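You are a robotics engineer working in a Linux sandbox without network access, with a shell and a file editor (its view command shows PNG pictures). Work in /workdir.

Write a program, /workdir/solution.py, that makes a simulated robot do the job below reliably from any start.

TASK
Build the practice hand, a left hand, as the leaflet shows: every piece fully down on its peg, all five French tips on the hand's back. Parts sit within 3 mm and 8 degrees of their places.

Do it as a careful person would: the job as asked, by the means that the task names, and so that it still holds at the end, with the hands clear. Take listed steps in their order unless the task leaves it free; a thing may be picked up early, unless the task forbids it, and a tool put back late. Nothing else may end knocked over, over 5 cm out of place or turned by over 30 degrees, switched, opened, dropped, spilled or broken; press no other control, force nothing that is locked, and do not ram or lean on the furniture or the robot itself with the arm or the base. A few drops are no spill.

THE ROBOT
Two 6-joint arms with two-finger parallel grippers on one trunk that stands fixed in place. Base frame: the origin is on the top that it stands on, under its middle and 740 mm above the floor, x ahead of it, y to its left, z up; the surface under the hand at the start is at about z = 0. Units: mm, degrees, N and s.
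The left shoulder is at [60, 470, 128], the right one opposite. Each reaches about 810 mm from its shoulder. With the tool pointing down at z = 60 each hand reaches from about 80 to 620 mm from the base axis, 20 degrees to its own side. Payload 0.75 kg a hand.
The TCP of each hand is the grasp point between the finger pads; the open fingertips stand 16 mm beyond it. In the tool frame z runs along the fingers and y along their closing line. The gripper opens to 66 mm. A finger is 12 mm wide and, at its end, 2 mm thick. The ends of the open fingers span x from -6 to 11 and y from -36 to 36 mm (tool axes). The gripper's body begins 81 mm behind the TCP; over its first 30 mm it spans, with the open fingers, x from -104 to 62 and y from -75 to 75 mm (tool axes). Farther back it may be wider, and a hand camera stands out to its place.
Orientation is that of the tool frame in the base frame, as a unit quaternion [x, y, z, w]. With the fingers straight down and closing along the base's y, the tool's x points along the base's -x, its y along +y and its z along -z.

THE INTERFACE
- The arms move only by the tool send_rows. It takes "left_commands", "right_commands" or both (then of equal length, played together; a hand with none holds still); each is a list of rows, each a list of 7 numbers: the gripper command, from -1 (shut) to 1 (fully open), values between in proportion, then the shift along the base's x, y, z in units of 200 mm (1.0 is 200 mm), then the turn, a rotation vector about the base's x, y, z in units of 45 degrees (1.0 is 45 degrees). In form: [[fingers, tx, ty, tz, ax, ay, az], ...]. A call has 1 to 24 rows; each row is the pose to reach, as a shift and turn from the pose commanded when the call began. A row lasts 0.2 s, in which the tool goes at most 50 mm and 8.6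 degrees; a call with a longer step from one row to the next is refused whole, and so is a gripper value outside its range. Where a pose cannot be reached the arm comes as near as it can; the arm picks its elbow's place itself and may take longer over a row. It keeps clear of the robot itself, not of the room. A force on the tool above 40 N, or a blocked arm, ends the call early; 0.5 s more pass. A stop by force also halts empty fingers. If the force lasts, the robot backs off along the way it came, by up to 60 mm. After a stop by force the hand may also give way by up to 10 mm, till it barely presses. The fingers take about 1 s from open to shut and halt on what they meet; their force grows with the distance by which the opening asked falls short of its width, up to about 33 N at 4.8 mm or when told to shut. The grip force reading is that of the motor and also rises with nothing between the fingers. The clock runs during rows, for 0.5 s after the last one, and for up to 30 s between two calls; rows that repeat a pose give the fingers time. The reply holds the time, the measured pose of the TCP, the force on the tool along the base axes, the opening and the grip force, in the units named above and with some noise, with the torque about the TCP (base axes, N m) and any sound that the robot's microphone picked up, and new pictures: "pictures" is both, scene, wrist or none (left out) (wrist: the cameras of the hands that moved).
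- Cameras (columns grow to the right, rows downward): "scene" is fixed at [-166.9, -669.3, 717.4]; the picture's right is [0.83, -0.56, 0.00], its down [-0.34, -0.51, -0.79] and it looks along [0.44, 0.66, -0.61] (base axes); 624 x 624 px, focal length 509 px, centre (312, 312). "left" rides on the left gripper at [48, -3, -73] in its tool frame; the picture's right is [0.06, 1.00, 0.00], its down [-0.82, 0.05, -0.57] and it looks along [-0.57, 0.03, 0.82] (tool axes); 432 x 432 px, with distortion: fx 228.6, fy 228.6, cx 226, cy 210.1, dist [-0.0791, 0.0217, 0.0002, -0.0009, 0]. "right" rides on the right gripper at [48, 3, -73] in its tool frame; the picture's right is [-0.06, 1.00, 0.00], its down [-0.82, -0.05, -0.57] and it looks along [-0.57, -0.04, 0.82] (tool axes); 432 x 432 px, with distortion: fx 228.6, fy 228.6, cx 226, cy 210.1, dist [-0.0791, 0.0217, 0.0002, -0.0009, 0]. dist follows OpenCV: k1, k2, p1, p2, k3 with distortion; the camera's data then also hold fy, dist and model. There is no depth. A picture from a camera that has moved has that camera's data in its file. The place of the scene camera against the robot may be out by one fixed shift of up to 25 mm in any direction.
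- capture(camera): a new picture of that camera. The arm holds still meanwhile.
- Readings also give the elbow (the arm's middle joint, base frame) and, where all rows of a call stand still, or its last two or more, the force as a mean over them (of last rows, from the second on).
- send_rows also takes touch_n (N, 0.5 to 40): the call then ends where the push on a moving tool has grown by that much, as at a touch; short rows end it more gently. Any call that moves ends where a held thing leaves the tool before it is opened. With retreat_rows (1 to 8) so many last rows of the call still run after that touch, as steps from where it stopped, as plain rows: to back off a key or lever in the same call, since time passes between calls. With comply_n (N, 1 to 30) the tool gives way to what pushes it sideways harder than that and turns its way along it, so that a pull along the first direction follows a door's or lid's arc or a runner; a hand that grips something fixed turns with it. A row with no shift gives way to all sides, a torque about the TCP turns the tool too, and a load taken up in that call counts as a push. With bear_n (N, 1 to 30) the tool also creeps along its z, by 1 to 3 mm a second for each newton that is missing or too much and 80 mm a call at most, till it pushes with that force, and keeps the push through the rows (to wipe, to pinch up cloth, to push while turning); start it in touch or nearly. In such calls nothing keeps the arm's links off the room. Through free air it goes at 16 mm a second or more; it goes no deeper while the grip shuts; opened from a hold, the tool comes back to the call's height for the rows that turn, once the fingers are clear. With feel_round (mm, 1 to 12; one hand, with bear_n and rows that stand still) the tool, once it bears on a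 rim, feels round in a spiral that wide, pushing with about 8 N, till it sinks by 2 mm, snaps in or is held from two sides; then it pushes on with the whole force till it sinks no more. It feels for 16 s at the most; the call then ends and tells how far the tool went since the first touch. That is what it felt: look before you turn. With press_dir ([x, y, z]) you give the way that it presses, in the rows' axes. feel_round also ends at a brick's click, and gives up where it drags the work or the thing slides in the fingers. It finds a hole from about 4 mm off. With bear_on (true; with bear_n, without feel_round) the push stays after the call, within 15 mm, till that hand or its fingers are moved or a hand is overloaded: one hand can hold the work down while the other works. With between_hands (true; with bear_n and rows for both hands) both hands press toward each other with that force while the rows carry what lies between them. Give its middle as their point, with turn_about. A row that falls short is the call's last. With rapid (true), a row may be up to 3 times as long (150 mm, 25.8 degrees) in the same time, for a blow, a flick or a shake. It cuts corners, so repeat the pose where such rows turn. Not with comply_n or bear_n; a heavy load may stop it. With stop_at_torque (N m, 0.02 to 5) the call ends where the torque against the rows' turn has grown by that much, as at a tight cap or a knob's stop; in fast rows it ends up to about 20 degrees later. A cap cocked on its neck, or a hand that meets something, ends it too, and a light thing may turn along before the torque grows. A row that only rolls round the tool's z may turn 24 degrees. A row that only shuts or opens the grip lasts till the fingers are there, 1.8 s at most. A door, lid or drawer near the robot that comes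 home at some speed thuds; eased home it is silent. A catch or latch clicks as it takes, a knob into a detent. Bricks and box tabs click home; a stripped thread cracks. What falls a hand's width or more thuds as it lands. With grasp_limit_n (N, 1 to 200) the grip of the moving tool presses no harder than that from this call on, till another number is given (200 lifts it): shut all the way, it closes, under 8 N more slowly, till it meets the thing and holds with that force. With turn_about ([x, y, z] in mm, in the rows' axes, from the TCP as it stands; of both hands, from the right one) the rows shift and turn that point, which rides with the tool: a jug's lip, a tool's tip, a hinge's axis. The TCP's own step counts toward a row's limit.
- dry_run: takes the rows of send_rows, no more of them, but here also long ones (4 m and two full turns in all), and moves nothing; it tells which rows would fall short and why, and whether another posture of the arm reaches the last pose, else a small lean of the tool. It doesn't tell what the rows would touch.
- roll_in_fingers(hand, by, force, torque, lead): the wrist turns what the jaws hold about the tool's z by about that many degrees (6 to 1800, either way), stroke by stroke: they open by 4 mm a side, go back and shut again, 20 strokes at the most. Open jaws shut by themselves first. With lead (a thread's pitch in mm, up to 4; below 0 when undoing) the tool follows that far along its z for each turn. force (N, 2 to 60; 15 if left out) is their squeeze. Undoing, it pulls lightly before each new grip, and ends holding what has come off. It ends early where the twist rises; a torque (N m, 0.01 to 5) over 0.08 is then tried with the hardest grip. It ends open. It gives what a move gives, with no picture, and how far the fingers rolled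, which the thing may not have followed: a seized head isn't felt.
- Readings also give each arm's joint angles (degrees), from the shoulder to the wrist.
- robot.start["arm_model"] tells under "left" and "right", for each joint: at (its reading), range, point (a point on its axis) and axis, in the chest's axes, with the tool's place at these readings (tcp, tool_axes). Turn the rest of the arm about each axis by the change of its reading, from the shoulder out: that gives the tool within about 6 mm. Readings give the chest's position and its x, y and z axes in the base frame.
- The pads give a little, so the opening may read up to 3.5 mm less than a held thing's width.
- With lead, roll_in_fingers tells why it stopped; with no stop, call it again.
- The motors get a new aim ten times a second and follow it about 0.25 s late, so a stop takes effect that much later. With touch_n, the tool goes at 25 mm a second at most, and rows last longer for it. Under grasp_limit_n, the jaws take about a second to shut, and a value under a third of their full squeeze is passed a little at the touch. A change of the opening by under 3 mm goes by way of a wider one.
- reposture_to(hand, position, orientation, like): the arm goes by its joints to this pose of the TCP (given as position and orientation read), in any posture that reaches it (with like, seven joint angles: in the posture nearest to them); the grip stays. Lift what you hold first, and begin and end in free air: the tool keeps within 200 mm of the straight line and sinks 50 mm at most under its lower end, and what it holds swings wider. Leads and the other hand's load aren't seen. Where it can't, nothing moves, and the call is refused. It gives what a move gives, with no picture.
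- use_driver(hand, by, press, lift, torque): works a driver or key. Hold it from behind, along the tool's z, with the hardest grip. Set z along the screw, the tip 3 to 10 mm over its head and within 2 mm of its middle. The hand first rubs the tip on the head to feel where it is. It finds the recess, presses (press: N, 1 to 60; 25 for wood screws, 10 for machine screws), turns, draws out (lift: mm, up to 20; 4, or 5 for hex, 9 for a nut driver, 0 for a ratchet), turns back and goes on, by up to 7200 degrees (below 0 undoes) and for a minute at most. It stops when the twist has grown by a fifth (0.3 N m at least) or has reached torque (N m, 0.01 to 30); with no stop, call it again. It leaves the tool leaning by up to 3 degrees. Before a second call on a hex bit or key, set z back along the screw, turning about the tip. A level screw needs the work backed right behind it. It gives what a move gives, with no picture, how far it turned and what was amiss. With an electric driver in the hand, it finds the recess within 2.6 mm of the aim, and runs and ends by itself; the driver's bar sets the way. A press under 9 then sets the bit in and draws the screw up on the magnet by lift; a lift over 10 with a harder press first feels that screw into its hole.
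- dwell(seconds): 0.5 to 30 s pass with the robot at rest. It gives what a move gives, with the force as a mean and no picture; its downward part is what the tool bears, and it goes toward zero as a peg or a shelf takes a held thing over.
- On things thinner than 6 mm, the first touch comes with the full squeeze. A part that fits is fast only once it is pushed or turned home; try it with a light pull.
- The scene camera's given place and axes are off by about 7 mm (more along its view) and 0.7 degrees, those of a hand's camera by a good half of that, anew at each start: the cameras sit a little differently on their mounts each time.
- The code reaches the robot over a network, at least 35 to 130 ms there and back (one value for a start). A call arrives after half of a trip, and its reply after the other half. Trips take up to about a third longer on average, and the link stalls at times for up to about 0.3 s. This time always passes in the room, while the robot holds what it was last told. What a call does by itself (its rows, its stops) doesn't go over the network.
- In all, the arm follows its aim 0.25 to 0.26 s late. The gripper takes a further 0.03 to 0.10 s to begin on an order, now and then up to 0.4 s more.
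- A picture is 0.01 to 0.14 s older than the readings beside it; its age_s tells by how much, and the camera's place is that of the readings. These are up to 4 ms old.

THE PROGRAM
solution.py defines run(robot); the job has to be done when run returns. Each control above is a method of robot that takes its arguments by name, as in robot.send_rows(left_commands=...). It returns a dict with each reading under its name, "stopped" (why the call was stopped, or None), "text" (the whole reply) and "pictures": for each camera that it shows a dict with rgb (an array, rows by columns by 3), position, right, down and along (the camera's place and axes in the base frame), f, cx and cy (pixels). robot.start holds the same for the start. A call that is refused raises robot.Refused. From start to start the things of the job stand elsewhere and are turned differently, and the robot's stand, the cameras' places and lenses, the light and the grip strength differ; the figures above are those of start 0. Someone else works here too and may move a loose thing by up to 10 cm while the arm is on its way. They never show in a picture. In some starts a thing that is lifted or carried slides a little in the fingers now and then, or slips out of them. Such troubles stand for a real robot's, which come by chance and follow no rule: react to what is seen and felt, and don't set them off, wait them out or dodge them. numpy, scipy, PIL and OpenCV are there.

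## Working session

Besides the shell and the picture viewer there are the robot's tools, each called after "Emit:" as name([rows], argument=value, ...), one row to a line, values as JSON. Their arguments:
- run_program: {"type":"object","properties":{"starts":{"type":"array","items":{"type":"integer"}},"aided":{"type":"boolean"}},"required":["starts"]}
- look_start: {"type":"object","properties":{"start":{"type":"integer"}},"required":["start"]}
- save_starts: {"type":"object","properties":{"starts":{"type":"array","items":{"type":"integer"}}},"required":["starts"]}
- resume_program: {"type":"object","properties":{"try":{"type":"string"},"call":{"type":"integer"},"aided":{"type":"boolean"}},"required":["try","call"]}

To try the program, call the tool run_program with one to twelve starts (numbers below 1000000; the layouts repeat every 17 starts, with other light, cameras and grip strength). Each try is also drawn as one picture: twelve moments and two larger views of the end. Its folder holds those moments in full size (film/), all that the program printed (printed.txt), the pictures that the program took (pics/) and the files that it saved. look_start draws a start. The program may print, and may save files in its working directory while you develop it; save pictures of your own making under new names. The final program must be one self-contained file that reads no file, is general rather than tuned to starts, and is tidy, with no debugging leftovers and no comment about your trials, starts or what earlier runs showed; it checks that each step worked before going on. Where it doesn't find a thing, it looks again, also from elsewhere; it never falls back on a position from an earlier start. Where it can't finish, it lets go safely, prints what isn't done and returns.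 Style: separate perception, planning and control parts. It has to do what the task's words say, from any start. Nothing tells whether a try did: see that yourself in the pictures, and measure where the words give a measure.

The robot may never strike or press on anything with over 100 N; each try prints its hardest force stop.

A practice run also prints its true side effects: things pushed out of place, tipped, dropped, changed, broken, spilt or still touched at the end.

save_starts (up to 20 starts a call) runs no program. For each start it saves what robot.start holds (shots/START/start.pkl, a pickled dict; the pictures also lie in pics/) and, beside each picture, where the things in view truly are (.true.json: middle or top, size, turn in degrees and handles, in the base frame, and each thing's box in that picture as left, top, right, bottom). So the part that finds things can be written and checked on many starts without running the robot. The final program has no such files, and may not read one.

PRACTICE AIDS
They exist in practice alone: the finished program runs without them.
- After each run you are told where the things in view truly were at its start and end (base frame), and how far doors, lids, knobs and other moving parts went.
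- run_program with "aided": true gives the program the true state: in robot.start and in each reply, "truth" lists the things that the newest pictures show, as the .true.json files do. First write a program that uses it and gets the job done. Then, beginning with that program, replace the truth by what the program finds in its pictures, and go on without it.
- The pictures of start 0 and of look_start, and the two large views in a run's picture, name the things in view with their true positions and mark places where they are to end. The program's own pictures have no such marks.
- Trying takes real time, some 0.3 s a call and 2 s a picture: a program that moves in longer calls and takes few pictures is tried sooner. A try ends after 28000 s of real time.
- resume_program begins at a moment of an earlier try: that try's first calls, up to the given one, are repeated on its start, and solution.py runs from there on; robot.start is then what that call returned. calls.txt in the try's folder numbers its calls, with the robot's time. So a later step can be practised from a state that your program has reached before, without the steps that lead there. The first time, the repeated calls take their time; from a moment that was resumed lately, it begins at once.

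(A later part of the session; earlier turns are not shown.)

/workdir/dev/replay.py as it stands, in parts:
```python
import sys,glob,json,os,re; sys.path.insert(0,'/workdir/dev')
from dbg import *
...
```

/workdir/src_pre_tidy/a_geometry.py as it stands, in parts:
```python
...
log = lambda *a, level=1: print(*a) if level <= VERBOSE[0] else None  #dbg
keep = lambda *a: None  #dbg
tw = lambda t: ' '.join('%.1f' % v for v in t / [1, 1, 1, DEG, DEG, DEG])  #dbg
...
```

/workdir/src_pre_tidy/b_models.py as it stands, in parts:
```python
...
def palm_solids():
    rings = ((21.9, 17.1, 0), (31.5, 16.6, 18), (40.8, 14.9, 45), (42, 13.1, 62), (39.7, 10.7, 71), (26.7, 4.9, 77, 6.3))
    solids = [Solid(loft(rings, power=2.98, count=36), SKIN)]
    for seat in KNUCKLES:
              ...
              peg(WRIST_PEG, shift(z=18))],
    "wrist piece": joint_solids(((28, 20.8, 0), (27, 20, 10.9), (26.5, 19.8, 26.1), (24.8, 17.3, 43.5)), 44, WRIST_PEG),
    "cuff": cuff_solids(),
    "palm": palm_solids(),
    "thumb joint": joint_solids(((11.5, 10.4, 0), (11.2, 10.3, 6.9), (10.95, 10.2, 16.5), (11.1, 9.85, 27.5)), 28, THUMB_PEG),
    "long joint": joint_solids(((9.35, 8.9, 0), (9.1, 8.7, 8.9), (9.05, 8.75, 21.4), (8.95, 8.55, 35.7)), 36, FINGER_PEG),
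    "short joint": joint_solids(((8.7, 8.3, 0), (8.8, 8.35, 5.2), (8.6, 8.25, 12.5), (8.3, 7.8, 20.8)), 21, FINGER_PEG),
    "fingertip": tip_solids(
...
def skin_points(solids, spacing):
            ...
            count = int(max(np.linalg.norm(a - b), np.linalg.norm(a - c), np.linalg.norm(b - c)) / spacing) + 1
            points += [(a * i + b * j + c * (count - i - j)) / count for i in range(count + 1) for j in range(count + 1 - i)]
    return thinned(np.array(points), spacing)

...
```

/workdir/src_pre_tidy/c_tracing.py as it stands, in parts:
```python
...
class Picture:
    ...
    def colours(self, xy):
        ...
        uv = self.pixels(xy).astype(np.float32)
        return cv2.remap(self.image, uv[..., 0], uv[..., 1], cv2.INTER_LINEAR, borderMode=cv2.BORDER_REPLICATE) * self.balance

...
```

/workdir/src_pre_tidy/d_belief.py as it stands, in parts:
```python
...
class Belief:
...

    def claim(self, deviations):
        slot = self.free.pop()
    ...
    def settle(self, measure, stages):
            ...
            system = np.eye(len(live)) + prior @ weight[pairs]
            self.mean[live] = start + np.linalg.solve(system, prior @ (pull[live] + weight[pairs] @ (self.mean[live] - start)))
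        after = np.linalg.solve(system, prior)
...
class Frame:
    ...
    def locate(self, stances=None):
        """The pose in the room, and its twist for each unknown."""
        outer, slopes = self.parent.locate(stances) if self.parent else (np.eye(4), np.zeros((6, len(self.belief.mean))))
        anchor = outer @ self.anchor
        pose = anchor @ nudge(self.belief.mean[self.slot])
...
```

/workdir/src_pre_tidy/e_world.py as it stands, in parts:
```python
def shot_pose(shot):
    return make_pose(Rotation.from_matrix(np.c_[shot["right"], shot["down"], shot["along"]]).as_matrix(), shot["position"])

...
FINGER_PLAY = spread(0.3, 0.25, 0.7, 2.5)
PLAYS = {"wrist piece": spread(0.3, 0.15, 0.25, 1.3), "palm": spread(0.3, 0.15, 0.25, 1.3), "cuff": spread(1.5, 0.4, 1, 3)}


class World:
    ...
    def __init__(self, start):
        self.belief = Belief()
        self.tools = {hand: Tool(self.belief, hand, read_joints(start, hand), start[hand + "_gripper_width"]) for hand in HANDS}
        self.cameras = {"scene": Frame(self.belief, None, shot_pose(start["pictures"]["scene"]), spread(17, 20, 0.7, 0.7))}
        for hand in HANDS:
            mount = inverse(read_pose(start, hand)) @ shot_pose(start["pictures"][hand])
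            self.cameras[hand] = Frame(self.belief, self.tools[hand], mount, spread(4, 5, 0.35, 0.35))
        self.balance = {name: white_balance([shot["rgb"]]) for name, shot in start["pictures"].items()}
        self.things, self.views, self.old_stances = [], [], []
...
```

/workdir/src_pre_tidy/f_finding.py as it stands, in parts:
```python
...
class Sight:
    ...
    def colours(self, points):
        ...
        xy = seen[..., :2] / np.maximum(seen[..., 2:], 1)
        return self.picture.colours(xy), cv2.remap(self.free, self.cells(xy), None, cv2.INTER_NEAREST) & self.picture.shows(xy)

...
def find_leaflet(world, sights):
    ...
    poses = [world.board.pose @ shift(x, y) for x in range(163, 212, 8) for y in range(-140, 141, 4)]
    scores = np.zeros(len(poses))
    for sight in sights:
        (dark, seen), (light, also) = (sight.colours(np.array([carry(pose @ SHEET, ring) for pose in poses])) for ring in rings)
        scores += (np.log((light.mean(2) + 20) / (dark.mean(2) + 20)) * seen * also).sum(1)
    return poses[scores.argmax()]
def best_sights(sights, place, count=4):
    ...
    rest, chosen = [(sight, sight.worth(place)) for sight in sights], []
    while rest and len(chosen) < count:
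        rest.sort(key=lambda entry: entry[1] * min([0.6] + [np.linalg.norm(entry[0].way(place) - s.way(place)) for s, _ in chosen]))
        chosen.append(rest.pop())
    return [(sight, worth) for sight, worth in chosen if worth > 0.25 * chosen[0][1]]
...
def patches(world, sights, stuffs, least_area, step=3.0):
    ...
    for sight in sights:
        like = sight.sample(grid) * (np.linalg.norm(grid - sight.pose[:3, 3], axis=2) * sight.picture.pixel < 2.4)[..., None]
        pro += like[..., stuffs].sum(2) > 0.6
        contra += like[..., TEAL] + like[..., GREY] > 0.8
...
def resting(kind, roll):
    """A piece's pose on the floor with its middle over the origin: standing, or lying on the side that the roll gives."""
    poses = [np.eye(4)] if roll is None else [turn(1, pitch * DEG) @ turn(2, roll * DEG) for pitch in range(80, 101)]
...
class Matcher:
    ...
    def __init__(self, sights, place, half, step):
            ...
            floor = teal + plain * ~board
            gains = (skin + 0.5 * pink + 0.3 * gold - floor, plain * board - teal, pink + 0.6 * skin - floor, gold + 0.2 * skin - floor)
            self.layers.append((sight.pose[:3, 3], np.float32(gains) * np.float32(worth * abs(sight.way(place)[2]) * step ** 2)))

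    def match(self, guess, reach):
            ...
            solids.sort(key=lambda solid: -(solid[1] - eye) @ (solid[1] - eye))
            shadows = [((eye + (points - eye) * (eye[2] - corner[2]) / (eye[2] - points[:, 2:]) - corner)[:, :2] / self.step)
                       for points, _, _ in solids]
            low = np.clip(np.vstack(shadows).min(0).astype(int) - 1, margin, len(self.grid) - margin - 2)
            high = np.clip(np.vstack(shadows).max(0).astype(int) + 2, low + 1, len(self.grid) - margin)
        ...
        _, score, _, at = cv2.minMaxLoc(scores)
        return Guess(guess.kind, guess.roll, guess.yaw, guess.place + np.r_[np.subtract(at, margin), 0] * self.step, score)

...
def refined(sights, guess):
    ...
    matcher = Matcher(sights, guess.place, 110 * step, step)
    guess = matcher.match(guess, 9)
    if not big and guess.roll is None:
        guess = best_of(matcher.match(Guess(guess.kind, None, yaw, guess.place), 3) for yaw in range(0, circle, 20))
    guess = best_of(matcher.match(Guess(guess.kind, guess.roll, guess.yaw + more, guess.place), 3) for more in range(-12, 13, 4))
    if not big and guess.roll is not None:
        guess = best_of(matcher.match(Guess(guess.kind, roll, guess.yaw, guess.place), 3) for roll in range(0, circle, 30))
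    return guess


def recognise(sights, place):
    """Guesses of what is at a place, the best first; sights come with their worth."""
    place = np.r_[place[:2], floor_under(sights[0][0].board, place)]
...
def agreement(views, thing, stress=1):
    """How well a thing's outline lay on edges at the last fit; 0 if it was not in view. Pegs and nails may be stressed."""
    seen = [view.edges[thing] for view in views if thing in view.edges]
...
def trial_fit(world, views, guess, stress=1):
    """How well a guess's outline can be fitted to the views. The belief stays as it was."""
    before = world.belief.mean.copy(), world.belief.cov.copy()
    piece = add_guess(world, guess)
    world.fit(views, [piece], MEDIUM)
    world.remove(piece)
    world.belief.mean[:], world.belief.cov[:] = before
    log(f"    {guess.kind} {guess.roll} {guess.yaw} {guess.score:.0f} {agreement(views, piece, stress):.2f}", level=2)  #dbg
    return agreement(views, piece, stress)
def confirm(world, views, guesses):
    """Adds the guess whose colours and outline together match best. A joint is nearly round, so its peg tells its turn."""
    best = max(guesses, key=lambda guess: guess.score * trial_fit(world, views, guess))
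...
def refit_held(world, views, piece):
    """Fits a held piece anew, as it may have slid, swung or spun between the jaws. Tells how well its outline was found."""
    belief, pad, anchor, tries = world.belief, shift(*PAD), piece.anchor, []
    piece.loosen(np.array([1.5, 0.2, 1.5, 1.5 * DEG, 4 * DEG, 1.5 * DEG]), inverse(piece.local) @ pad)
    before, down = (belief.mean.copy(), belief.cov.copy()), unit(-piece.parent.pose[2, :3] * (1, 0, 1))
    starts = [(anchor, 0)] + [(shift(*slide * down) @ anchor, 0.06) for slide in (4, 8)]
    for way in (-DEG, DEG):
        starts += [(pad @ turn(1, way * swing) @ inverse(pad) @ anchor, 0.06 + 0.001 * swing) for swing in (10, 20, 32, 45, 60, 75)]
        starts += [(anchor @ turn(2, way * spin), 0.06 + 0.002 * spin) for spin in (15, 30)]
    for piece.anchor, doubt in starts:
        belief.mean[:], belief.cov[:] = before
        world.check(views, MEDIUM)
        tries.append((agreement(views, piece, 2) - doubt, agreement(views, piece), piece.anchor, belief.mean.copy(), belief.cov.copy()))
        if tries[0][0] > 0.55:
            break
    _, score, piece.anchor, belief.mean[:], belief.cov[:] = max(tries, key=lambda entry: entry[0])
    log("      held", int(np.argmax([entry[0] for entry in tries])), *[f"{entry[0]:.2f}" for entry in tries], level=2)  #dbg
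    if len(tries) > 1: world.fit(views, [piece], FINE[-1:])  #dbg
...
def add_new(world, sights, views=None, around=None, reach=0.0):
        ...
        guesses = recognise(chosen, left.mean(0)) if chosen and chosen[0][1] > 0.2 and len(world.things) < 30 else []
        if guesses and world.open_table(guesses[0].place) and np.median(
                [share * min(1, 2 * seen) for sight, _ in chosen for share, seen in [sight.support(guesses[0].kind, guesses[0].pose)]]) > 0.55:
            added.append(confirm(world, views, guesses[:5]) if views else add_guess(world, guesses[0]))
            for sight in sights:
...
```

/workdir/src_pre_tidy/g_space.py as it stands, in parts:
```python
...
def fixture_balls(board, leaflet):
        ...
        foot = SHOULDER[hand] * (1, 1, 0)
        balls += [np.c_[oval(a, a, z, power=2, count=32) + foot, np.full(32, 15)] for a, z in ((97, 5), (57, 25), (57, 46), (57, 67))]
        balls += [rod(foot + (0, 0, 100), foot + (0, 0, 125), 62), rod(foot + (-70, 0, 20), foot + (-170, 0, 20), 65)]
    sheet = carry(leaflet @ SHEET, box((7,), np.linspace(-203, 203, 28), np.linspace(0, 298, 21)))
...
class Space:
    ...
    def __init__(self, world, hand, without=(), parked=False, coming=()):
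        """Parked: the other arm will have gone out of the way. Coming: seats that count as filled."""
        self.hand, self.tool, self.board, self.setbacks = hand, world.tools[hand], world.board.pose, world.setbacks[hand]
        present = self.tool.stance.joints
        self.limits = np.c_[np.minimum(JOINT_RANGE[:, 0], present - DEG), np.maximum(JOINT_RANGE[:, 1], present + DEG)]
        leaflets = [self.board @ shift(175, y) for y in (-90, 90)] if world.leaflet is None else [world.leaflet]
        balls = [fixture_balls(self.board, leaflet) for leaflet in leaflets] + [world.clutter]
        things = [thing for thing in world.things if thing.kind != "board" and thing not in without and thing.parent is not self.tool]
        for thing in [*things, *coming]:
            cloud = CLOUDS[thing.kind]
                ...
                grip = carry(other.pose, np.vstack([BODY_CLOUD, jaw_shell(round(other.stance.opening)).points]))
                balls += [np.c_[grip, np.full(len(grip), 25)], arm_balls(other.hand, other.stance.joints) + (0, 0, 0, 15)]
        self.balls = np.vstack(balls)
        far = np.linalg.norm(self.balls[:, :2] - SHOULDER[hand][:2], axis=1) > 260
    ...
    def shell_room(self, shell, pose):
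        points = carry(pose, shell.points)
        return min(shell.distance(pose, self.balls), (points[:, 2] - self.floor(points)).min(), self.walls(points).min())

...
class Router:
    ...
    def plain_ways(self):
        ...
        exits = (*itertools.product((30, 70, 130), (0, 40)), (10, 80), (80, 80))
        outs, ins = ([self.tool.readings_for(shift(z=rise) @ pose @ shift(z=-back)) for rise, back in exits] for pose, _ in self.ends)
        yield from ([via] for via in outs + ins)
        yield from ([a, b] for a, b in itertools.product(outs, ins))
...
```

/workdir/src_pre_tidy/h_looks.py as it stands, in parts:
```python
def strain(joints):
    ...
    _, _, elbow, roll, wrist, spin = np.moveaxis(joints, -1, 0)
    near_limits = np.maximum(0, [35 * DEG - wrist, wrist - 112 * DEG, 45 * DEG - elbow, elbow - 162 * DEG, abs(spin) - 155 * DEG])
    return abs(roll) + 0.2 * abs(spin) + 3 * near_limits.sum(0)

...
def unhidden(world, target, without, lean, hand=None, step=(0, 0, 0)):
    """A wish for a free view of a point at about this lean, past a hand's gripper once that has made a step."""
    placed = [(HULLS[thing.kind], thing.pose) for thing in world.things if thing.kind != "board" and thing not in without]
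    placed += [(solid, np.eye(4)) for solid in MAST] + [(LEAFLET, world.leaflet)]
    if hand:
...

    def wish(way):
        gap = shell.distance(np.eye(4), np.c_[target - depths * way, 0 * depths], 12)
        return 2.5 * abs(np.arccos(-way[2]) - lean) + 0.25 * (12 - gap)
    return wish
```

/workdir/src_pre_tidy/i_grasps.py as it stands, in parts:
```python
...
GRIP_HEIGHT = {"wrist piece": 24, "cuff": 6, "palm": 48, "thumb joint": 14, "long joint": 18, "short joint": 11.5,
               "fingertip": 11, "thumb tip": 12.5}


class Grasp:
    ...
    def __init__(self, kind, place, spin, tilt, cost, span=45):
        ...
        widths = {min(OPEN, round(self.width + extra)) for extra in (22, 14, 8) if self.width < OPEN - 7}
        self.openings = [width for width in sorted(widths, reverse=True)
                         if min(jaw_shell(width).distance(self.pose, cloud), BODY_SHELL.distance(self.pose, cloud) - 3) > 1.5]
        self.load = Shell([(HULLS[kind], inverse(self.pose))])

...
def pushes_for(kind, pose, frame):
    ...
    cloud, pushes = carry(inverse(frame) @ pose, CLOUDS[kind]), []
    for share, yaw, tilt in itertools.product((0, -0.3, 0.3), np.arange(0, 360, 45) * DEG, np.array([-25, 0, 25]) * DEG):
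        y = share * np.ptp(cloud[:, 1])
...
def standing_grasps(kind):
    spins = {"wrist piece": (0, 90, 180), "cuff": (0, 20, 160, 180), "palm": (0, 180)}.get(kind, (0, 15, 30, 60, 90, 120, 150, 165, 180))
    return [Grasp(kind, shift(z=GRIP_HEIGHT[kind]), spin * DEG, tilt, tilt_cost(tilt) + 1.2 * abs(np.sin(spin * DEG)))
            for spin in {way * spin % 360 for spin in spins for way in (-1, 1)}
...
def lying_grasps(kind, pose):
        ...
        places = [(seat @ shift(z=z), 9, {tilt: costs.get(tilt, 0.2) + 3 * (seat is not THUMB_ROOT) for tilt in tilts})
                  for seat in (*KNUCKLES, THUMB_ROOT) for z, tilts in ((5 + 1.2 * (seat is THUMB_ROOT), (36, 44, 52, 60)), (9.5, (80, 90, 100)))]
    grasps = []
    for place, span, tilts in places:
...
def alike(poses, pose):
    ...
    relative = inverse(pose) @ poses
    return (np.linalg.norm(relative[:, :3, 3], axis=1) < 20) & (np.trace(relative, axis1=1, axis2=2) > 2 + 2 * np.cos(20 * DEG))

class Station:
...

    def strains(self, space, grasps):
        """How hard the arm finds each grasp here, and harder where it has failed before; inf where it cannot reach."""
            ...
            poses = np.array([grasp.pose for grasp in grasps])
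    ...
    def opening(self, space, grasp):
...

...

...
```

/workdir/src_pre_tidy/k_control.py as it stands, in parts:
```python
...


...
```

```bash
cd /workdir/dev; cat > /tmp/e1.py <<'EOF'
import sys; sys.path.insert(0,'/workdir/dev')
from ed import sub
f='b_models.py'
sub(f,"(42, 13.1, 62), (39.7, 10.7, 71), (26.7","(42, 13.1, 62), (39.7, 10.7, 71),\n             (26.7")
sub(f,'''    "wrist piece": joint_solids(((28, 20.8, 0)''','''    "wrist piece": joint_solids(\n        ((28, 20.8, 0)''')
for k in ("thumb joint","long joint","short joint"):
    sub(f,f'''    "{k}": joint_solids(((''',f'''    "{k}": joint_solids(\n        ((''')
sub(f,'''count) / count for''' if 0 else "            points += [(a * i + b * j + c * (count - i - j)) / count for i in range(count + 1) for j in range(count + 1 - i)]",
"            points += [(a * i + b * j + c * (count - i - j)) / count\n                       for i in range(count + 1) for j in range(count + 1 - i)]")
f='c_tracing.py'
sub(f,'''        return cv2.remap(self.image, uv[..., 0], uv[..., 1], cv2.INTER_LINEAR, borderMode=cv2.BORDER_REPLICATE) * self.balance''',
'''        raw = cv2.remap(self.image, uv[..., 0], uv[..., 1], cv2.INTER_LINEAR, borderMode=cv2.BORDER_REPLICATE)
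        return raw * self.balance''')
f='d_belief.py'
sub(f,'''            self.mean[live] = start + np.linalg.solve(system, prior @ (pull[live] + weight[pairs] @ (self.mean[live] - start)))''',
'''            pull_at_start = pull[live] + weight[pairs] @ (self.mean[live] - start)
            self.mean[live] = start + np.linalg.solve(system, prior @ pull_at_start)''')
sub(f,'''        outer, slopes = self.parent.locate(stances) if self.parent else (np.eye(4), np.zeros((6, len(self.belief.mean))))
''','''        outer, slopes = self.parent.locate(stances) if self.parent else (np.eye(4), np.zeros((6, 6 * Belief.SLOTS)))
''')
f='e_world.py'
sub(f,'''    return make_pose(Rotation.from_matrix(np.c_[shot["right"], shot["down"], shot["along"]]).as_matrix(), shot["position"])''',
'''    axes = Rotation.from_matrix(np.c_[shot["right"], shot["down"], shot["along"]])
    return make_pose(axes.as_matrix(), shot["position"])''')
sub(f,'''"palm": spread(0.3, 0.15, 0.25, 1.3), "cuff"''','''"palm": spread(0.3, 0.15, 0.25, 1.3),\n         "cuff"''')
sub(f,'''start[hand + "_gripper_width"]) for hand in HANDS}
        self.cameras = {"scene": Frame(self.belief, None, shot_pose(start["pictures"]["scene"]), spread(17, 20, 0.7, 0.7))}
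        for hand in HANDS:
            mount = inverse(read_pose(start, hand)) @ shot_pose(start["pictures"][hand])''','''start[hand + "_gripper_width"])
                      for hand in HANDS}
        shots = start["pictures"]
        self.cameras = {"scene": Frame(self.belief, None, shot_pose(shots["scene"]), spread(17, 20, 0.7, 0.7))}
        for hand in HANDS:
            mount = inverse(read_pose(start, hand)) @ shot_pose(shots[hand])''')
sub(f,'''for name, shot in start["pictures"].items()}''','''for name, shot in shots.items()}''')
f='f_finding.py'
sub(f,'''        return self.picture.colours(xy), cv2.remap(self.free, self.cells(xy), None, cv2.INTER_NEAREST) & self.picture.shows(xy)''',
'''        free = cv2.remap(self.free, self.cells(xy), None, cv2.INTER_NEAREST)
        return self.picture.colours(xy), free & self.picture.shows(xy)''')
sub(f,'''    scores = np.zeros(len(poses))
    for sight in sights:
        (dark, seen), (light, also) = (sight.colours(np.array([carry(pose @ SHEET, ring) for pose in poses])) for ring in rings)
''','''    placed, scores = [np.array([carry(pose @ SHEET, ring) for pose in poses]) for ring in rings], np.zeros(len(poses))
    for sight in sights:
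        (dark, seen), (light, also) = map(sight.colours, placed)
''')
sub(f,'''    while rest and len(chosen) < count:
        rest.sort(key=lambda entry: entry[1] * min([0.6] + [np.linalg.norm(entry[0].way(place) - s.way(place)) for s, _ in chosen]))
''','''
    def novelty(sight):
        return min([0.6] + [np.linalg.norm(sight.way(place) - other.way(place)) for other, _ in chosen])
    while rest and len(chosen) < count:
        rest.sort(key=lambda entry: entry[1] * novelty(entry[0]))
''')
sub(f,'''        like = sight.sample(grid) * (np.linalg.norm(grid - sight.pose[:3, 3], axis=2) * sight.picture.pixel < 2.4)[..., None]
''','''        sharp = np.linalg.norm(grid - sight.pose[:3, 3], axis=2) * sight.picture.pixel < 2.4
        like = sight.sample(grid) * sharp[..., None]
''')
sub(f,'''"""A piece's pose on the floor with its middle over the origin: standing, or lying on the side that the roll gives."""''',
'''"""A piece's pose on the floor with its middle over the origin: standing, or lying as the roll says."""''')
sub(f,'''            gains = (skin + 0.5 * pink + 0.3 * gold - floor, plain * board - teal, pink + 0.6 * skin - floor, gold + 0.2 * skin - floor)
            self.layers.append((sight.pose[:3, 3], np.float32(gains) * np.float32(worth * abs(sight.way(place)[2]) * step ** 2)))
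''','''            gains = np.float32((skin + 0.5 * pink + 0.3 * gold - floor, plain * board - teal,
                                pink + 0.6 * skin - floor, gold + 0.2 * skin - floor))
            self.layers.append((sight.pose[:3, 3], gains * np.float32(worth * abs(sight.way(place)[2]) * step ** 2)))
''')
sub(f,'''            shadows = [((eye + (points - eye) * (eye[2] - corner[2]) / (eye[2] - points[:, 2:]) - corner)[:, :2] / self.step)
                       for points, _, _ in solids]
''','''            cast = [eye + (points - eye) * (eye[2] - corner[2]) / (eye[2] - points[:, 2:]) for points, _, _ in solids]
            shadows = [(points - corner)[:, :2] / self.step for points in cast]
''')
sub(f,'''        return Guess(guess.kind, guess.roll, guess.yaw, guess.place + np.r_[np.subtract(at, margin), 0] * self.step, score)''',
'''        place = guess.place + np.r_[np.subtract(at, margin), 0] * self.step
        return Guess(guess.kind, guess.roll, guess.yaw, place, score)''')
sub(f,'''    guess = matcher.match(guess, 9)
    if not big and guess.roll is None:
        guess = best_of(matcher.match(Guess(guess.kind, None, yaw, guess.place), 3) for yaw in range(0, circle, 20))
    guess = best_of(matcher.match(Guess(guess.kind, guess.roll, guess.yaw + more, guess.place), 3) for more in range(-12, 13, 4))
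    if not big and guess.roll is not None:
        guess = best_of(matcher.match(Guess(guess.kind, roll, guess.yaw, guess.place), 3) for roll in range(0, circle, 30))
    return guess
''','''    guess = matcher.match(guess, 9)

    def best_turn(rolls, yaws):
        return best_of(matcher.match(Guess(guess.kind, roll, yaw, guess.place), 3) for roll in rolls for yaw in yaws)
    if not big and guess.roll is None:
        guess = best_turn([None], range(0, circle, 20))
    guess = best_turn([guess.roll], range(guess.yaw - 12, guess.yaw + 13, 4))
    if not big and guess.roll is not None:
        guess = best_turn(range(0, circle, 30), [guess.yaw])
    return guess
''')
sub(f,'''"""How well a thing's outline lay on edges at the last fit; 0 if it was not in view. Pegs and nails may be stressed."""''',
'''"""How well a thing's outline lay on edges at the last fit; 0 if not in view. Pegs and nails may be stressed."""''')
sub(f,'''"""Adds the guess whose colours and outline together match best. A joint is nearly round, so its peg tells its turn."""''',
'''"""Adds the guess whose colours and outline match best. A joint is nearly round, so its peg tells its turn."""''')
sub(f,'''"""Fits a held piece anew, as it may have slid, swung or spun between the jaws. Tells how well its outline was found."""''',
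'''"""Fits a held piece anew, as it may have slid, swung or spun in the jaws. Tells how well it was seen."""''')
sub(f,'''@ anchor, 0.06 + 0.001 * swing) for swing in''','''@ anchor, 0.06 + 0.001 * swing)\n                   for swing in''')
sub(f,'''agreement(views, piece), piece.anchor, belief.mean.copy(), belief.cov.copy()))''','''agreement(views, piece), piece.anchor, belief.copy()))''')
sub(f,'''    before, down = (belief.mean.copy(), belief.cov.copy()), unit(''','''    before, down = belief.copy(), unit(''')
sub(f,'''        belief.mean[:], belief.cov[:] = before
''','''        belief.restore(before)
''')
sub(f,'''    _, score, piece.anchor, belief.mean[:], belief.cov[:] = max(tries, key=lambda entry: entry[0])
''','''    _, score, piece.anchor, after = max(tries, key=lambda entry: entry[0])
    belief.restore(after)
''')
sub(f,'''    before = world.belief.mean.copy(), world.belief.cov.copy()
''','''    before = world.belief.copy()
''',2)
sub(f,'''    world.belief.mean[:], world.belief.cov[:] = before
''','''    world.belief.restore(before)
''',2)
sub('d_belief.py','''    def claim(self, deviations):''','''    def copy(self):
        return self.mean.copy(), self.cov.copy()

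    def restore(self, copied):
        self.mean[:], self.cov[:] = copied

    def claim(self, deviations):''')
sub(f,'''        if guesses and world.open_table(guesses[0].place) and np.median(
                [share * min(1, 2 * seen) for sight, _ in chosen for share, seen in [sight.support(guesses[0].kind, guesses[0].pose)]]) > 0.55:
''','''        if not guesses or not world.open_table(guesses[0].place):
            continue
        supports = [sight.support(guesses[0].kind, guesses[0].pose) for sight, _ in chosen]
        if np.median([share * min(1, 2 * seen) for share, seen in supports]) > 0.55:
''')
f='g_space.py'
sub(f,'''np.full(32, 15)] for a, z in ((97''','''np.full(32, 15)]\n                  for a, z in ((97''')
sub(f,'''        self.hand, self.tool, self.board, self.setbacks = hand, world.tools[hand], world.board.pose, world.setbacks[hand]
        present = self.tool.stance.joints
''','''        self.hand, self.tool, self.board = hand, world.tools[hand], world.board.pose
        self.setbacks, present = world.setbacks[hand], self.tool.stance.joints
''')
sub(f,'''        things = [thing for thing in world.things if thing.kind''','''        things = [thing for thing in world.things\n                  if thing.kind''')
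sub(f,'''                balls += [np.c_[grip, np.full(len(grip), 25)], arm_balls(other.hand, other.stance.joints) + (0, 0, 0, 15)]
''','''                balls.append(np.c_[grip, np.full(len(grip), 25)])
                balls.append(arm_balls(other.hand, other.stance.joints) + (0, 0, 0, 15))
''')
sub(f,'''        return min(shell.distance(pose, self.balls), (points[:, 2] - self.floor(points)).min(), self.walls(points).min())''',
'''        heights = points[:, 2] - self.floor(points)
        return min(shell.distance(pose, self.balls), heights.min(), self.walls(points).min())''')
sub(f,'''for rise, back in exits] for pose, _ in self.ends)''','''for rise, back in exits]\n                     for pose, _ in self.ends)''')
f='h_looks.py'
sub(f,'''    near_limits = np.maximum(0, [35 * DEG - wrist, wrist - 112 * DEG, 45 * DEG - elbow, elbow - 162 * DEG, abs(spin) - 155 * DEG])
    return abs(roll) + 0.2 * abs(spin) + 3 * near_limits.sum(0)''','''    beyond = [35 * DEG - wrist, wrist - 112 * DEG, 45 * DEG - elbow, elbow - 162 * DEG, abs(spin) - 155 * DEG]
    return abs(roll) + 0.2 * abs(spin) + 3 * np.maximum(0, beyond).sum(0)''')
sub(f,'''    placed = [(HULLS[thing.kind], thing.pose) for thing in world.things if''','''    placed = [(HULLS[thing.kind], thing.pose) for thing in world.things\n              if''')
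f='i_grasps.py'
sub(f,'''        self.openings = [width for width in sorted(widths, reverse=True)
                         if min(jaw_shell(width).distance(self.pose, cloud), BODY_SHELL.distance(self.pose, cloud) - 3) > 1.5]
''','''        clear = BODY_SHELL.distance(self.pose, cloud) > 4.5
        self.openings = [width for width in sorted(widths, reverse=True)
                         if clear and jaw_shell(width).distance(self.pose, cloud) > 1.5]
''')
sub(f,'''    for share, yaw, tilt in itertools.product((0, -0.3, 0.3), np.arange(0, 360, 45) * DEG, np.array([-25, 0, 25]) * DEG):''',
'''    for share, yaw, tilt in itertools.product((0, -0.3, 0.3), np.arange(0, 360, 45) * DEG, (-25 * DEG, 0, 25 * DEG)):''')
sub(f,'''    spins = {"wrist piece": (0, 90, 180), "cuff": (0, 20, 160, 180), "palm": (0, 180)}.get(kind, (0, 15, 30, 60, 90, 120, 150, 165, 180))
''','''    spins = BIG_SPINS.get(kind, (0, 15, 30, 60, 90, 120, 150, 165, 180))
''')
sub(f,'''"thumb tip": 12.5}
''','''"thumb tip": 12.5}
BIG_SPINS = {"wrist piece": (0, 90, 180), "cuff": (0, 20, 160, 180), "palm": (0, 180)}
''')
sub(f,'''                  for seat in (*KNUCKLES, THUMB_ROOT) for z, tilts in''','''                  for seat in (*KNUCKLES, THUMB_ROOT)\n                  for z, tilts in''')
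sub(f,'''    return (np.linalg.norm(relative[:, :3, 3], axis=1) < 20) & (np.trace(relative, axis1=1, axis2=2) > 2 + 2 * np.cos(20 * DEG))''',
'''    near = np.linalg.norm(relative[:, :3, 3], axis=1) < 20
    return near & (np.trace(relative, axis1=1, axis2=2) > 2 + 2 * np.cos(20 * DEG))''')
sub(f,'''            joints = space.tool.rough_readings(np.array([self.pose @ poses, self.pose @ poses @ shift(z=-BACK), self.above @ poses]))
''','''            joints = space.tool.rough_readings(np.array(self.tool_poses(poses)))
''')
sub(f,'''    def strains(self, space, grasps):''','''    def tool_poses(self, grip):
        """Where the tool is in a grasp here, drawn back from it, and lifted."""
        return self.pose @ grip, self.pose @ grip @ shift(z=-BACK), self.above @ grip

    def strains(self, space, grasps):''')
sub(f,'''            at, back, above = (space.tool.readings_for(pose) for pose in (
                self.pose @ grasp.pose, self.pose @ grasp.pose @ shift(z=-BACK), self.above @ grasp.pose))
            rooms = {opening: min(space.room(joints, opening) for joints in (at, (at + back) / 2, back)) for opening in grasp.openings}
''','''            at, back, above = map(space.tool.readings_for, self.tool_poses(grasp.pose))
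            rooms = {opening: min(space.room(joints, opening) for joints in (at, (at + back) / 2, back))
                     for opening in grasp.openings}
''')
sub(f,'''            if rooms[opening] > 1.5 and min(space.room(above, grasp.width, grasp.load), space.room((at + above) / 2, grasp.width)) > 1:
''','''            lifts = ((above, grasp.load), ((at + above) / 2, None))
            if rooms[opening] > 1.5 and all(space.room(joints, grasp.width, load) > 1 for joints, load in lifts):
''')
sub(f,'''for yaw in np.arange(0, 360, 20) * DEG] for spot in self.spots()]''','''for yaw in np.arange(0, 360, 20) * DEG]\n                for spot in self.spots()]''')
sub(f,'''self.rough(station, ends, onward_grasps) for station in stations]''','''self.rough(station, ends, onward_grasps)\n                      for station in stations]''')
sub(f,'''"""Straight onto the seat, else to stand on a spot from which it can go there, else to lie where it can be stood up."""''',
'''"""Onto the seat; else to stand on a spot from which it can go there; else to lie where it can be stood up."""''')
sub(f,'''            return direct if direct and direct.cost < cost + 1 else first or self.transfer(self.start, sum(upright, []), grasps)
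''','''            if direct and direct.cost < cost + 1:
                return direct
            return first or self.transfer(self.start, sum(upright, []), grasps)
''')
sub(f,'''        grasps = grasps_for(self.kind, self.start.pose)
        spots = Planner(self.world, self.piece, coming).stopovers(np.eye(4) if stands(self.start.pose) else self.start.pose)
        ends = [station for stations in spots for station in stations if np.linalg.norm(station.pose[:2, 3] - self.start.pose[:2, 3]) > 60]
''','''        pose, grasps = self.start.pose, grasps_for(self.kind, self.start.pose)
        spots = Planner(self.world, self.piece, coming).stopovers(np.eye(4) if stands(pose) else pose)
        ends = [station for station in sum(spots, []) if np.linalg.norm((station.pose - pose)[:2, 3]) > 60]
''')
sub(f,'''points[:, 2] + 1) for points in (cloud, carry(slide, cloud)))''','''points[:, 2] + 1)\n                             for points in (cloud, carry(slide, cloud)))''')
sub(f,'''        options = [(station.strains(space, [grasp])[0], station) for stations in self.stopovers(np.eye(4)) for station in stations]''',
'''        options = [(station.strains(space, [grasp])[0], station) for station in sum(self.stopovers(np.eye(4)), [])]''')
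f='k_control.py'
sub(f,'''        self.aim = self.aim - (excess - expected) * (1.0 if reply["stopped"] or abs(last - before).max() > 3 * DEG else 0.7)
''','''        gain = 1.0 if reply["stopped"] or abs(last - before).max() > 3 * DEG else 0.7
        self.aim = self.aim - gain * (excess - expected)
''')
sub(f,'''            self.world.note(hand, joints if np.allclose(joints, coarse, atol=DEG) else coarse, self.reply[hand + "_gripper_width"])
''','''            joints = joints if np.allclose(joints, coarse, atol=DEG) else coarse
            self.world.note(hand, joints, self.reply[hand + "_gripper_width"])
''')
sub(f,'''            turned = np.cumsum([gap_between(tool_pose(self.hand, a), tool_pose(self.hand, b))[1] for a, b in zip([self.joints] + steps, steps)])
''','''            poses = [tool_pose(self.hand, joints) for joints in [self.joints] + steps]
            turned = np.cumsum([gap_between(a, b)[1] for a, b in zip(poses, poses[1:])])
''')
sub(f,'''        self.trio = min(self.TRIOS, key=lambda trio: np.linalg.norm(np.linalg.pinv(levers[:, trio])) * (1 + (trio != self.TRIOS[0])))
''','''        efforts = [np.linalg.norm(np.linalg.pinv(levers[:, trio])) for trio in self.TRIOS]
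        self.trio = self.TRIOS[np.argmin(np.multiply(efforts, (1, 2, 2, 2)))]
''')
sub(f,'''"""Has the three joints take over at the first of these heights that leaves the arm room, or else at the last."""''',
'''"""Has the three joints take over at the first of these heights that leaves the arm room, or at the last."""''')
sub(f,'''            return self.tool.readings_for(shift(*(height - self.ceiling) * self.goal()[:3, 2]) @ self.tool.pose_at(joints))
''','''            rise = shift(*(height - self.ceiling) * self.goal()[:3, 2])
            return self.tool.readings_for(rise @ self.tool.pose_at(joints))
''')
sub(f,'''        changes = np.array([self.stepped(before, np.multiply(step, (1, 1, n / count))) - before for n in range(1, count + 1)])
        if abs(np.diff(changes, axis=0, prepend=0)).max() > 4 * DEG or not 10 * DEG < (before + changes[-1])[4] < 125 * DEG:
''','''        path = np.array([self.stepped(before, np.multiply(step, (1, 1, n / count))) for n in range(1, count + 1)])
        changes = path - before
        if abs(np.diff(changes, axis=0, prepend=0)).max() > 4 * DEG or not 10 * DEG < path[-1, 4] < 125 * DEG:
''')
f='m_moves.py'
sub(f,'''        postures = list(itertools.islice(viewpoints(self.world, space, np.array(target), distance, wish, lowest, room), 3))
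        return any(self.travel(joints, OPEN, space) for joints in postures) or any(self.travel(joints, OPEN, space, True) for joints in postures[:1])
''','''        postures = list(itertools.islice(viewpoints(self.world, space, target, distance, wish, lowest, room), 3))
        attempts = [(joints, False) for joints in postures] + [(joints, True) for joints in postures[:1]]
        return any(self.travel(joints, OPEN, space, patient) for joints, patient in attempts)
''')
sub(f,'''        here, there = (space.room(joints, self.arm.opening) for joints in (self.arm.joints, self.tool.readings_for(back)))
        if there > min(here, 0) - 3:
''','''        here = space.room(self.arm.joints, self.arm.opening)
        if space.room(self.tool.readings_for(back), self.arm.opening) > min(here, 0) - 3:
''')
sub(f,'''        clear = unhidden(world, mouth, [self.piece, self.seat.parent], 70 * DEG, self.worker.hand, mouth - self.piece.pose[:3, 3])
''','''        step = mouth - self.piece.pose[:3, 3]
        clear = unhidden(world, mouth, [self.piece, self.seat.parent], 70 * DEG, self.worker.hand, step)
''')
f='n_scout.py'
sub(f,'''            world.balance[name][:] = white_balance([view.picture.image for view in world.views if view.camera is camera])
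''','''            images = [view.picture.image for view in world.views if view.camera is camera]
            world.balance[name][:] = white_balance(images) if images else world.balance[name]
''')
sub(f,'''        for hand in sorted(HANDS, key=lambda hand: np.linalg.norm((SHOULDER[hand] - place)[:2]) + 1000 * (place[1] * SIDE[hand] > 120)):
            while len(ways) < count:
                worker = self.alone(hand)
                if not worker.face(place, distance + tallest - 50, lambda way: clear(way) + 5 * sameness(way, ways), tallest + 25):
''','''
        def wish(way):
            return clear(way) + 5 * sameness(way, ways)
        for hand in sorted(HANDS, key=lambda hand: np.linalg.norm((SHOULDER[hand] - place)[:2])):
            while len(ways) < count:
                worker = self.alone(hand)
                if not worker.face(place, distance + tallest - 50, wish, tallest + 25):
''')
sub(f,'''                if worker.face(carry(stand.pose, (0, 0, 150)), 260, toward(SIDE[hand] * azimuth * DEG, lean * DEG), 100, 25):
''','''                wish = toward(SIDE[hand] * azimuth * DEG, lean * DEG)
                if worker.face(carry(stand.pose, (0, 0, 150)), 260, wish, 100, 25):
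''')
f='p_job.py'
sub(f,'''    longs = [Seat(f"{name} finger's long joint", "long joint", palm, place, 11) for name, place in zip(fingers, KNUCKLES)]
    shorts = [Seat(f"{name} finger's short joint", "short joint", below, shift(z=36), 11) for name, below in zip(fingers, longs)]
''','''    longs = [Seat(f"{name} finger's long joint", "long joint", palm, place, 11)
             for name, place in zip(fingers, KNUCKLES)]
    shorts = [Seat(f"{name} finger's short joint", "short joint", below, shift(z=36), 11)
              for name, below in zip(fingers, longs)]
''')
sub(f,'''            found = self.fresh_look(min(pieces, key=lambda piece: (piece.failures // 2, not piece.under_way, not stands(piece.pose))))
''','''            handiest = min(pieces, key=lambda piece: (piece.failures // 2, not piece.under_way, not stands(piece.pose)))
            found = self.fresh_look(handiest)
''')
sub(f,'''            near = [other for other in self.world.loose() if other is not piece and np.linalg.norm(other.middle - piece.middle) < 110]
            if near and piece.failures < 5:
                self.set_aside(min(near, key=lambda other: np.linalg.norm(other.middle - piece.middle)))
''','''            others = [other for other in self.world.loose() if other is not piece]
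            gaps = [np.linalg.norm(other.middle - piece.middle) for other in others]
            if min(gaps, default=np.inf) < 110 and piece.failures < 5:
                self.set_aside(others[np.argmin(gaps)])
''')
sub(f,'''        print("The practice hand is built." if self.seats and not faults else "Not done: " + ("; ".join(faults) or "the whole hand"))
''','''        if faults or not self.seats:
            print("Not done: " + ("; ".join(faults) or "the whole hand"))
        else:
            print("The practice hand is built.")
''')
EOF
python /tmp/e1.py; cd /workdir; python dev/final.py; awk 'length>120 && !/#dbg$/ {print FILENAME":"FNR": "$0}' src/*.py
```

```text
unused ['run']
undefined []
2590 lines; 0 over 120
```

```bash
cd /workdir/dev; cat > /tmp/e2.py <<'EOF'
import sys; sys.path.insert(0,'/workdir/dev')
from ed import sub
sub('k_control.py','''    """A step did not work out."""

''','''    """A step did not work out."""


TROUBLES = (Trouble, ValueError, IndexError, cv2.error)

''')
f='p_job.py'
sub(f,'''        except Trouble as trouble:
            print(f"{seat.name if seat else piece.kind}: {trouble}")
''','''        except TROUBLES as trouble:
            bug(trouble)  #dbg
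            print(f"{seat.name if seat else piece.kind}: {trouble}")
''')
sub(f,'''            try:
                self.advance(seat)
''','''            try:
                self.free_hands()
                self.advance(seat)
''')
sub(f,'''            except Trouble as trouble:
                print(f"{seat.name}: {trouble}")
''','''            except TROUBLES as trouble:
                bug(trouble)  #dbg
                print(f"{seat.name}: {trouble}")
''')
sub(f,'''        for worker in self.workers.values():
            if worker.held:
                self.free_hand(worker.held, False)
            with contextlib.suppress(Trouble):
                worker.go(worker.home, OPEN)
''','''        with contextlib.suppress(*TROUBLES):
            self.free_hands()
        for worker in self.workers.values():
            with contextlib.suppress(*TROUBLES):
                worker.go(worker.home, OPEN)
''')
sub(f,'''    def set_aside(self, piece):''','''    def free_hands(self):
        for worker in self.workers.values():
            if worker.held:
                self.free_hand(worker.held, False)

    def set_aside(self, piece):''')
sub(f,"except (Trouble, np.linalg.LinAlgError, ValueError) as trouble:","except TROUBLES as trouble:")
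sub('a_geometry.py','''keep = lambda''','''bug = lambda e: None if isinstance(e, Trouble) else log("BUG", __import__("traceback").format_exc()[-900:], level=3)  #dbg
keep = lambda''')
EOF
python /tmp/e2.py; cd /workdir; python -c "
import numpy as np; print(np.__version__, issubclass(np.linalg.LinAlgError, ValueError))"; python dev/final.py; bash dev/mk.sh; ls -d runs/02[3-7]* | tr '\n' ' '; cat dev/replay.py; cat dev/t43.py | head -40; df -h /workdir | tail -1
```

```text
2.3.5 True
unused ['run']
undefined []
2599 lines; 0 over 120
runs/023_start0 runs/023_start1 runs/023_start13 runs/023_start14 runs/023_start15 runs/023_start4 runs/023_start5 runs/023_start8 runs/024_start10 runs/024_start11 runs/024_start12 runs/024_start13 runs/024_start16 runs/024_start17 runs/024_start2 runs/024_start3 runs/024_start34 runs/024_start7 runs/024_start8 runs/024_start9 runs/025_start12 runs/025_start34 runs/026_start12 runs/026_start34 runs/027_start18 runs/027_start19 runs/027_start22 runs/027_start24 runs/027_start29 runs/027_start3 runs/027_start31 runs/027_start32 runs/027_start34 runs/027_start51 runs/027_start6 runs/027_start9 import sys,glob,json,os,re; sys.path.insert(0,'/workdir/dev')
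from dbg import *
lib.log=lambda *a,**k: None
lib.keep=lambda v: None
def shots_after(run,n,count):
    fs=sorted((int(os.path.basename(f).split('_')[0]),f) for f in glob.glob(run+'/pics/*.json'))
    out=[]
    for k,f in [e for e in fs if e[0]>n][:count]:
        s=json.load(open(f)); s['rgb']=cv2.imread(f[:-4]+'png')[...,::-1].copy(); out.append((f[:-5].split('_')[-1],s))
    return out
def mount(run,hand):
    j=json.load(open(f'{run}/pics/000_{hand}.json')); return j
def show_world(world,hand,shot,opening=OPEN):
    tool=shot_pose(shot)@inverse(world.cameras[hand].anchor)
    world.note(hand,joints_for(hand,tool),opening); return world.view(hand,shot)
def advances(run):
    L=open(run+'/full.txt').read().split('\n'); idx=[i for i,l in enumerate(L) if ' STATE ' in l]+[len(L)]
    for a,b in zip(idx,idx[1:]): yield int(L[a].split()[2]),[l for l in L[a+1:b] if ' INCH ' not in l]
def load(run,n):
    spy,job=pickle.load(open(f'{run}/adv{n}.pkl','rb')); return spy.n,job
import functools
@functools.lru_cache(None)
def metas(run): return sorted((int(os.path.basename(f).split('_')[0]),f[:-5].split('_')[-1],json.load(open(f))['position']) for f in glob.glob(run+'/pics/*.json'))
def last_picture(run,job,c):
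    w=job.world; hits=[]
    for h in HANDS:
        p=(tool_pose(h,w.tools[h].stance.joints)@w.cameras[h].anchor)[:3,3]
        hits+=[k for k,hh,q in metas(run) if hh==h and np.linalg.norm(p-q)<2.6 and c<k<1.15*c+25]
    return max(hits) if hits else None
from replay import *
lib.log=lambda *a,**k: print('     ',*a)
def fake_round(job,run,c,count):
    def look_round(place,distance,n,without=()):
        for h,s in shots_after(run,c,count): show_world(job.world,h,s)
        return job.world.views
    job.scout.look_round=look_round
for run,n in (('027_start22',3),('027_start9',3)):
  for forget in (0,1):
    run='/workdir/runs/'+run.split('/')[-1]
    c,job=load(run,n); w=job.world; fake_round(job,run,last_picture(run,job,c),2)
    p=[p for p in w.loose() if p.kind=='palm'][0]; t=time.process_time()
    if forget: p.anchor=p.anchor@turn(2,1.0)
    f=job.scout.inspect(p); print(run,n,f and (f.kind,f.middle.round(),stands(f.pose)),f is p,round(time.process_time()-t,1))
run='/workdir/runs/027_start29'
for n,L in advances(run):
    if any('REVIEW' in l for l in L): print(n,L[0][:20])
/dev/vda        252G  9.3G   72G  12% /
```

```bash
cd /workdir/dev; export OMP_NUM_THREADS=1; timeout 500 python t43.py 2>&1 | cut -c1-160 | tail -32; cat > /tmp/t50.py <<'EOF'
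import sys; sys.path.insert(0,'/workdir/dev')
from replay import *
for run,n in (('027_start34',3),('027_start22',5),('027_start9',12)):
    c,job=load('/workdir/runs/'+run,n); seat=job.next_seat()
    for p in [p for p in job.world.loose() if p.kind==seat.kind][:1]:
        t=time.process_time(); P=Planner(job.world,p); T=P.to_seat(seat); A=P.aside(job.empty_seats()); S=P.shove()
        print(run,p.kind,T and (T.hand,round(T.cost,2),T.end.seat),A and round(A.cost,2),S and round(S.cost,2),P.can_take(),bool(P.refuge(T.hand,T.grasp)),round(time.process_time()-t,1))
EOF
python /tmp/t50.py
```

```text
          as known 0.82
/workdir/runs/027_start22 3 ('palm', array([ 345., -293.,   51.]), np.True_) True 0.8
          as known 0.03
          palm None 136 10977 0.83
/workdir/runs/027_start22 3 ('palm', array([ 345., -293.,   51.]), np.True_) False 1.1
          as known 0.83
/workdir/runs/027_start9 3 ('palm', array([ 350., -249.,   51.]), np.True_) True 0.8
          as known 0.03
          palm None 108 4637 0.83
          palm 90 144 3852 0.11
          palm 270 208 3815 0.19
          palm 90 324 3747 0.08
          palm 270 384 3556 0.06
/workdir/runs/027_start9 3 ('palm', array([ 350., -249.,   51.]), np.True_) False 1.5
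19 [213]     fingertip 
20 [222]     fingertip 
27 [245]     fingertip 
027_start34 palm ('right', np.float64(1.78), False) 1.69 4.34 True False 4.0Traceback (most recent call last):
  File "/tmp/t50.py", line 7, in <module>
    print(run,p.kind,T and (T.hand,round(T.cost,2),T.end.seat),A and round(A.cost,2),S and round(S.cost,2),P.can_take(),bool(P.refuge(T.hand,T.grasp)),round(time.process_time()-t,1))
                                                                                                                                      ^^^^^^
AttributeError: 'NoneType' object has no attribute 'hand'
```

```bash
cd /workdir/dev; export OMP_NUM_THREADS=1; cat > /tmp/t50.py <<'EOF'
import sys; sys.path.insert(0,'/workdir/dev')
from replay import *
for run,n in (('027_start34',3),('027_start22',5),('027_start9',12),('027_start3',8),('027_start24',15)):
    c,job=load('/workdir/runs/'+run,n); seat=job.next_seat()
    for p in [p for p in job.world.loose() if p.kind==seat.kind][:1]:
        t=time.process_time(); P=Planner(job.world,p); T=P.to_seat(seat); A=P.aside(job.empty_seats())
        print(run,p.kind,p.middle.round(),stands(p.pose),T and (T.hand,round(T.cost,3),T.end.seat),A and round(A.cost,3),P.can_take(),round(time.process_time()-t,1))
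EOF
python /tmp/t50.py; cat ../src_pre_tidy/[a-y]_*.py > lib.py; python /tmp/t50.py; bash mk.sh; grep -a -A12 'STATE 5 ' ../runs/027_start22/full.txt | cut -c1-150
```

```text
027_start34 palm [ 438. -289.   13.] False ('right', np.float64(1.781), False) 1.695 True 3.6
027_start9 palm [ 163. -278.   52.] True None None False 0.2
027_start3 long joint [119. 189.  27.] True ('left', np.float64(1.419), True) 0.359 True 0.3
027_start24 short joint [ 259. -229.   19.] True ('right', np.float64(0.349), True) 0.232 True 0.2
027_start34 palm [ 438. -289.   13.] False ('right', np.float64(1.781), False) 1.695 True 3.5
027_start9 palm [ 163. -278.   52.] True None None False 0.2
027_start3 long joint [119. 189.  27.] True ('left', np.float64(1.419), True) 0.359 True 0.3
027_start24 short joint [ 259. -229.   19.] True ('right', np.float64(0.349), True) 0.232 True 0.2
[26] STATE 5 288 153
[26]   gone: wrist piece [ 294. -281.   26.] [0.24 0.17]
[26]     palm None 136 11211 0.84
[27] STATE 6 311 161
[27]     palm 270 88 3053 0.08
[27]     palm 90 32 2813 0.11
[27]     palm 270 268 2689 0.08
[27]     palm 90 212 2671 0.05
[27]     wrist piece None 140 656 0.08
[28] STATE 7 324 166
[28]     palm None 136 15545 0.53
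[28]     palm 270 84 11866 0.06
[28]     palm 90 76 11854 0.12
```

```bash
cd /workdir; cp -r src src_028
```

```text
(no output)
```

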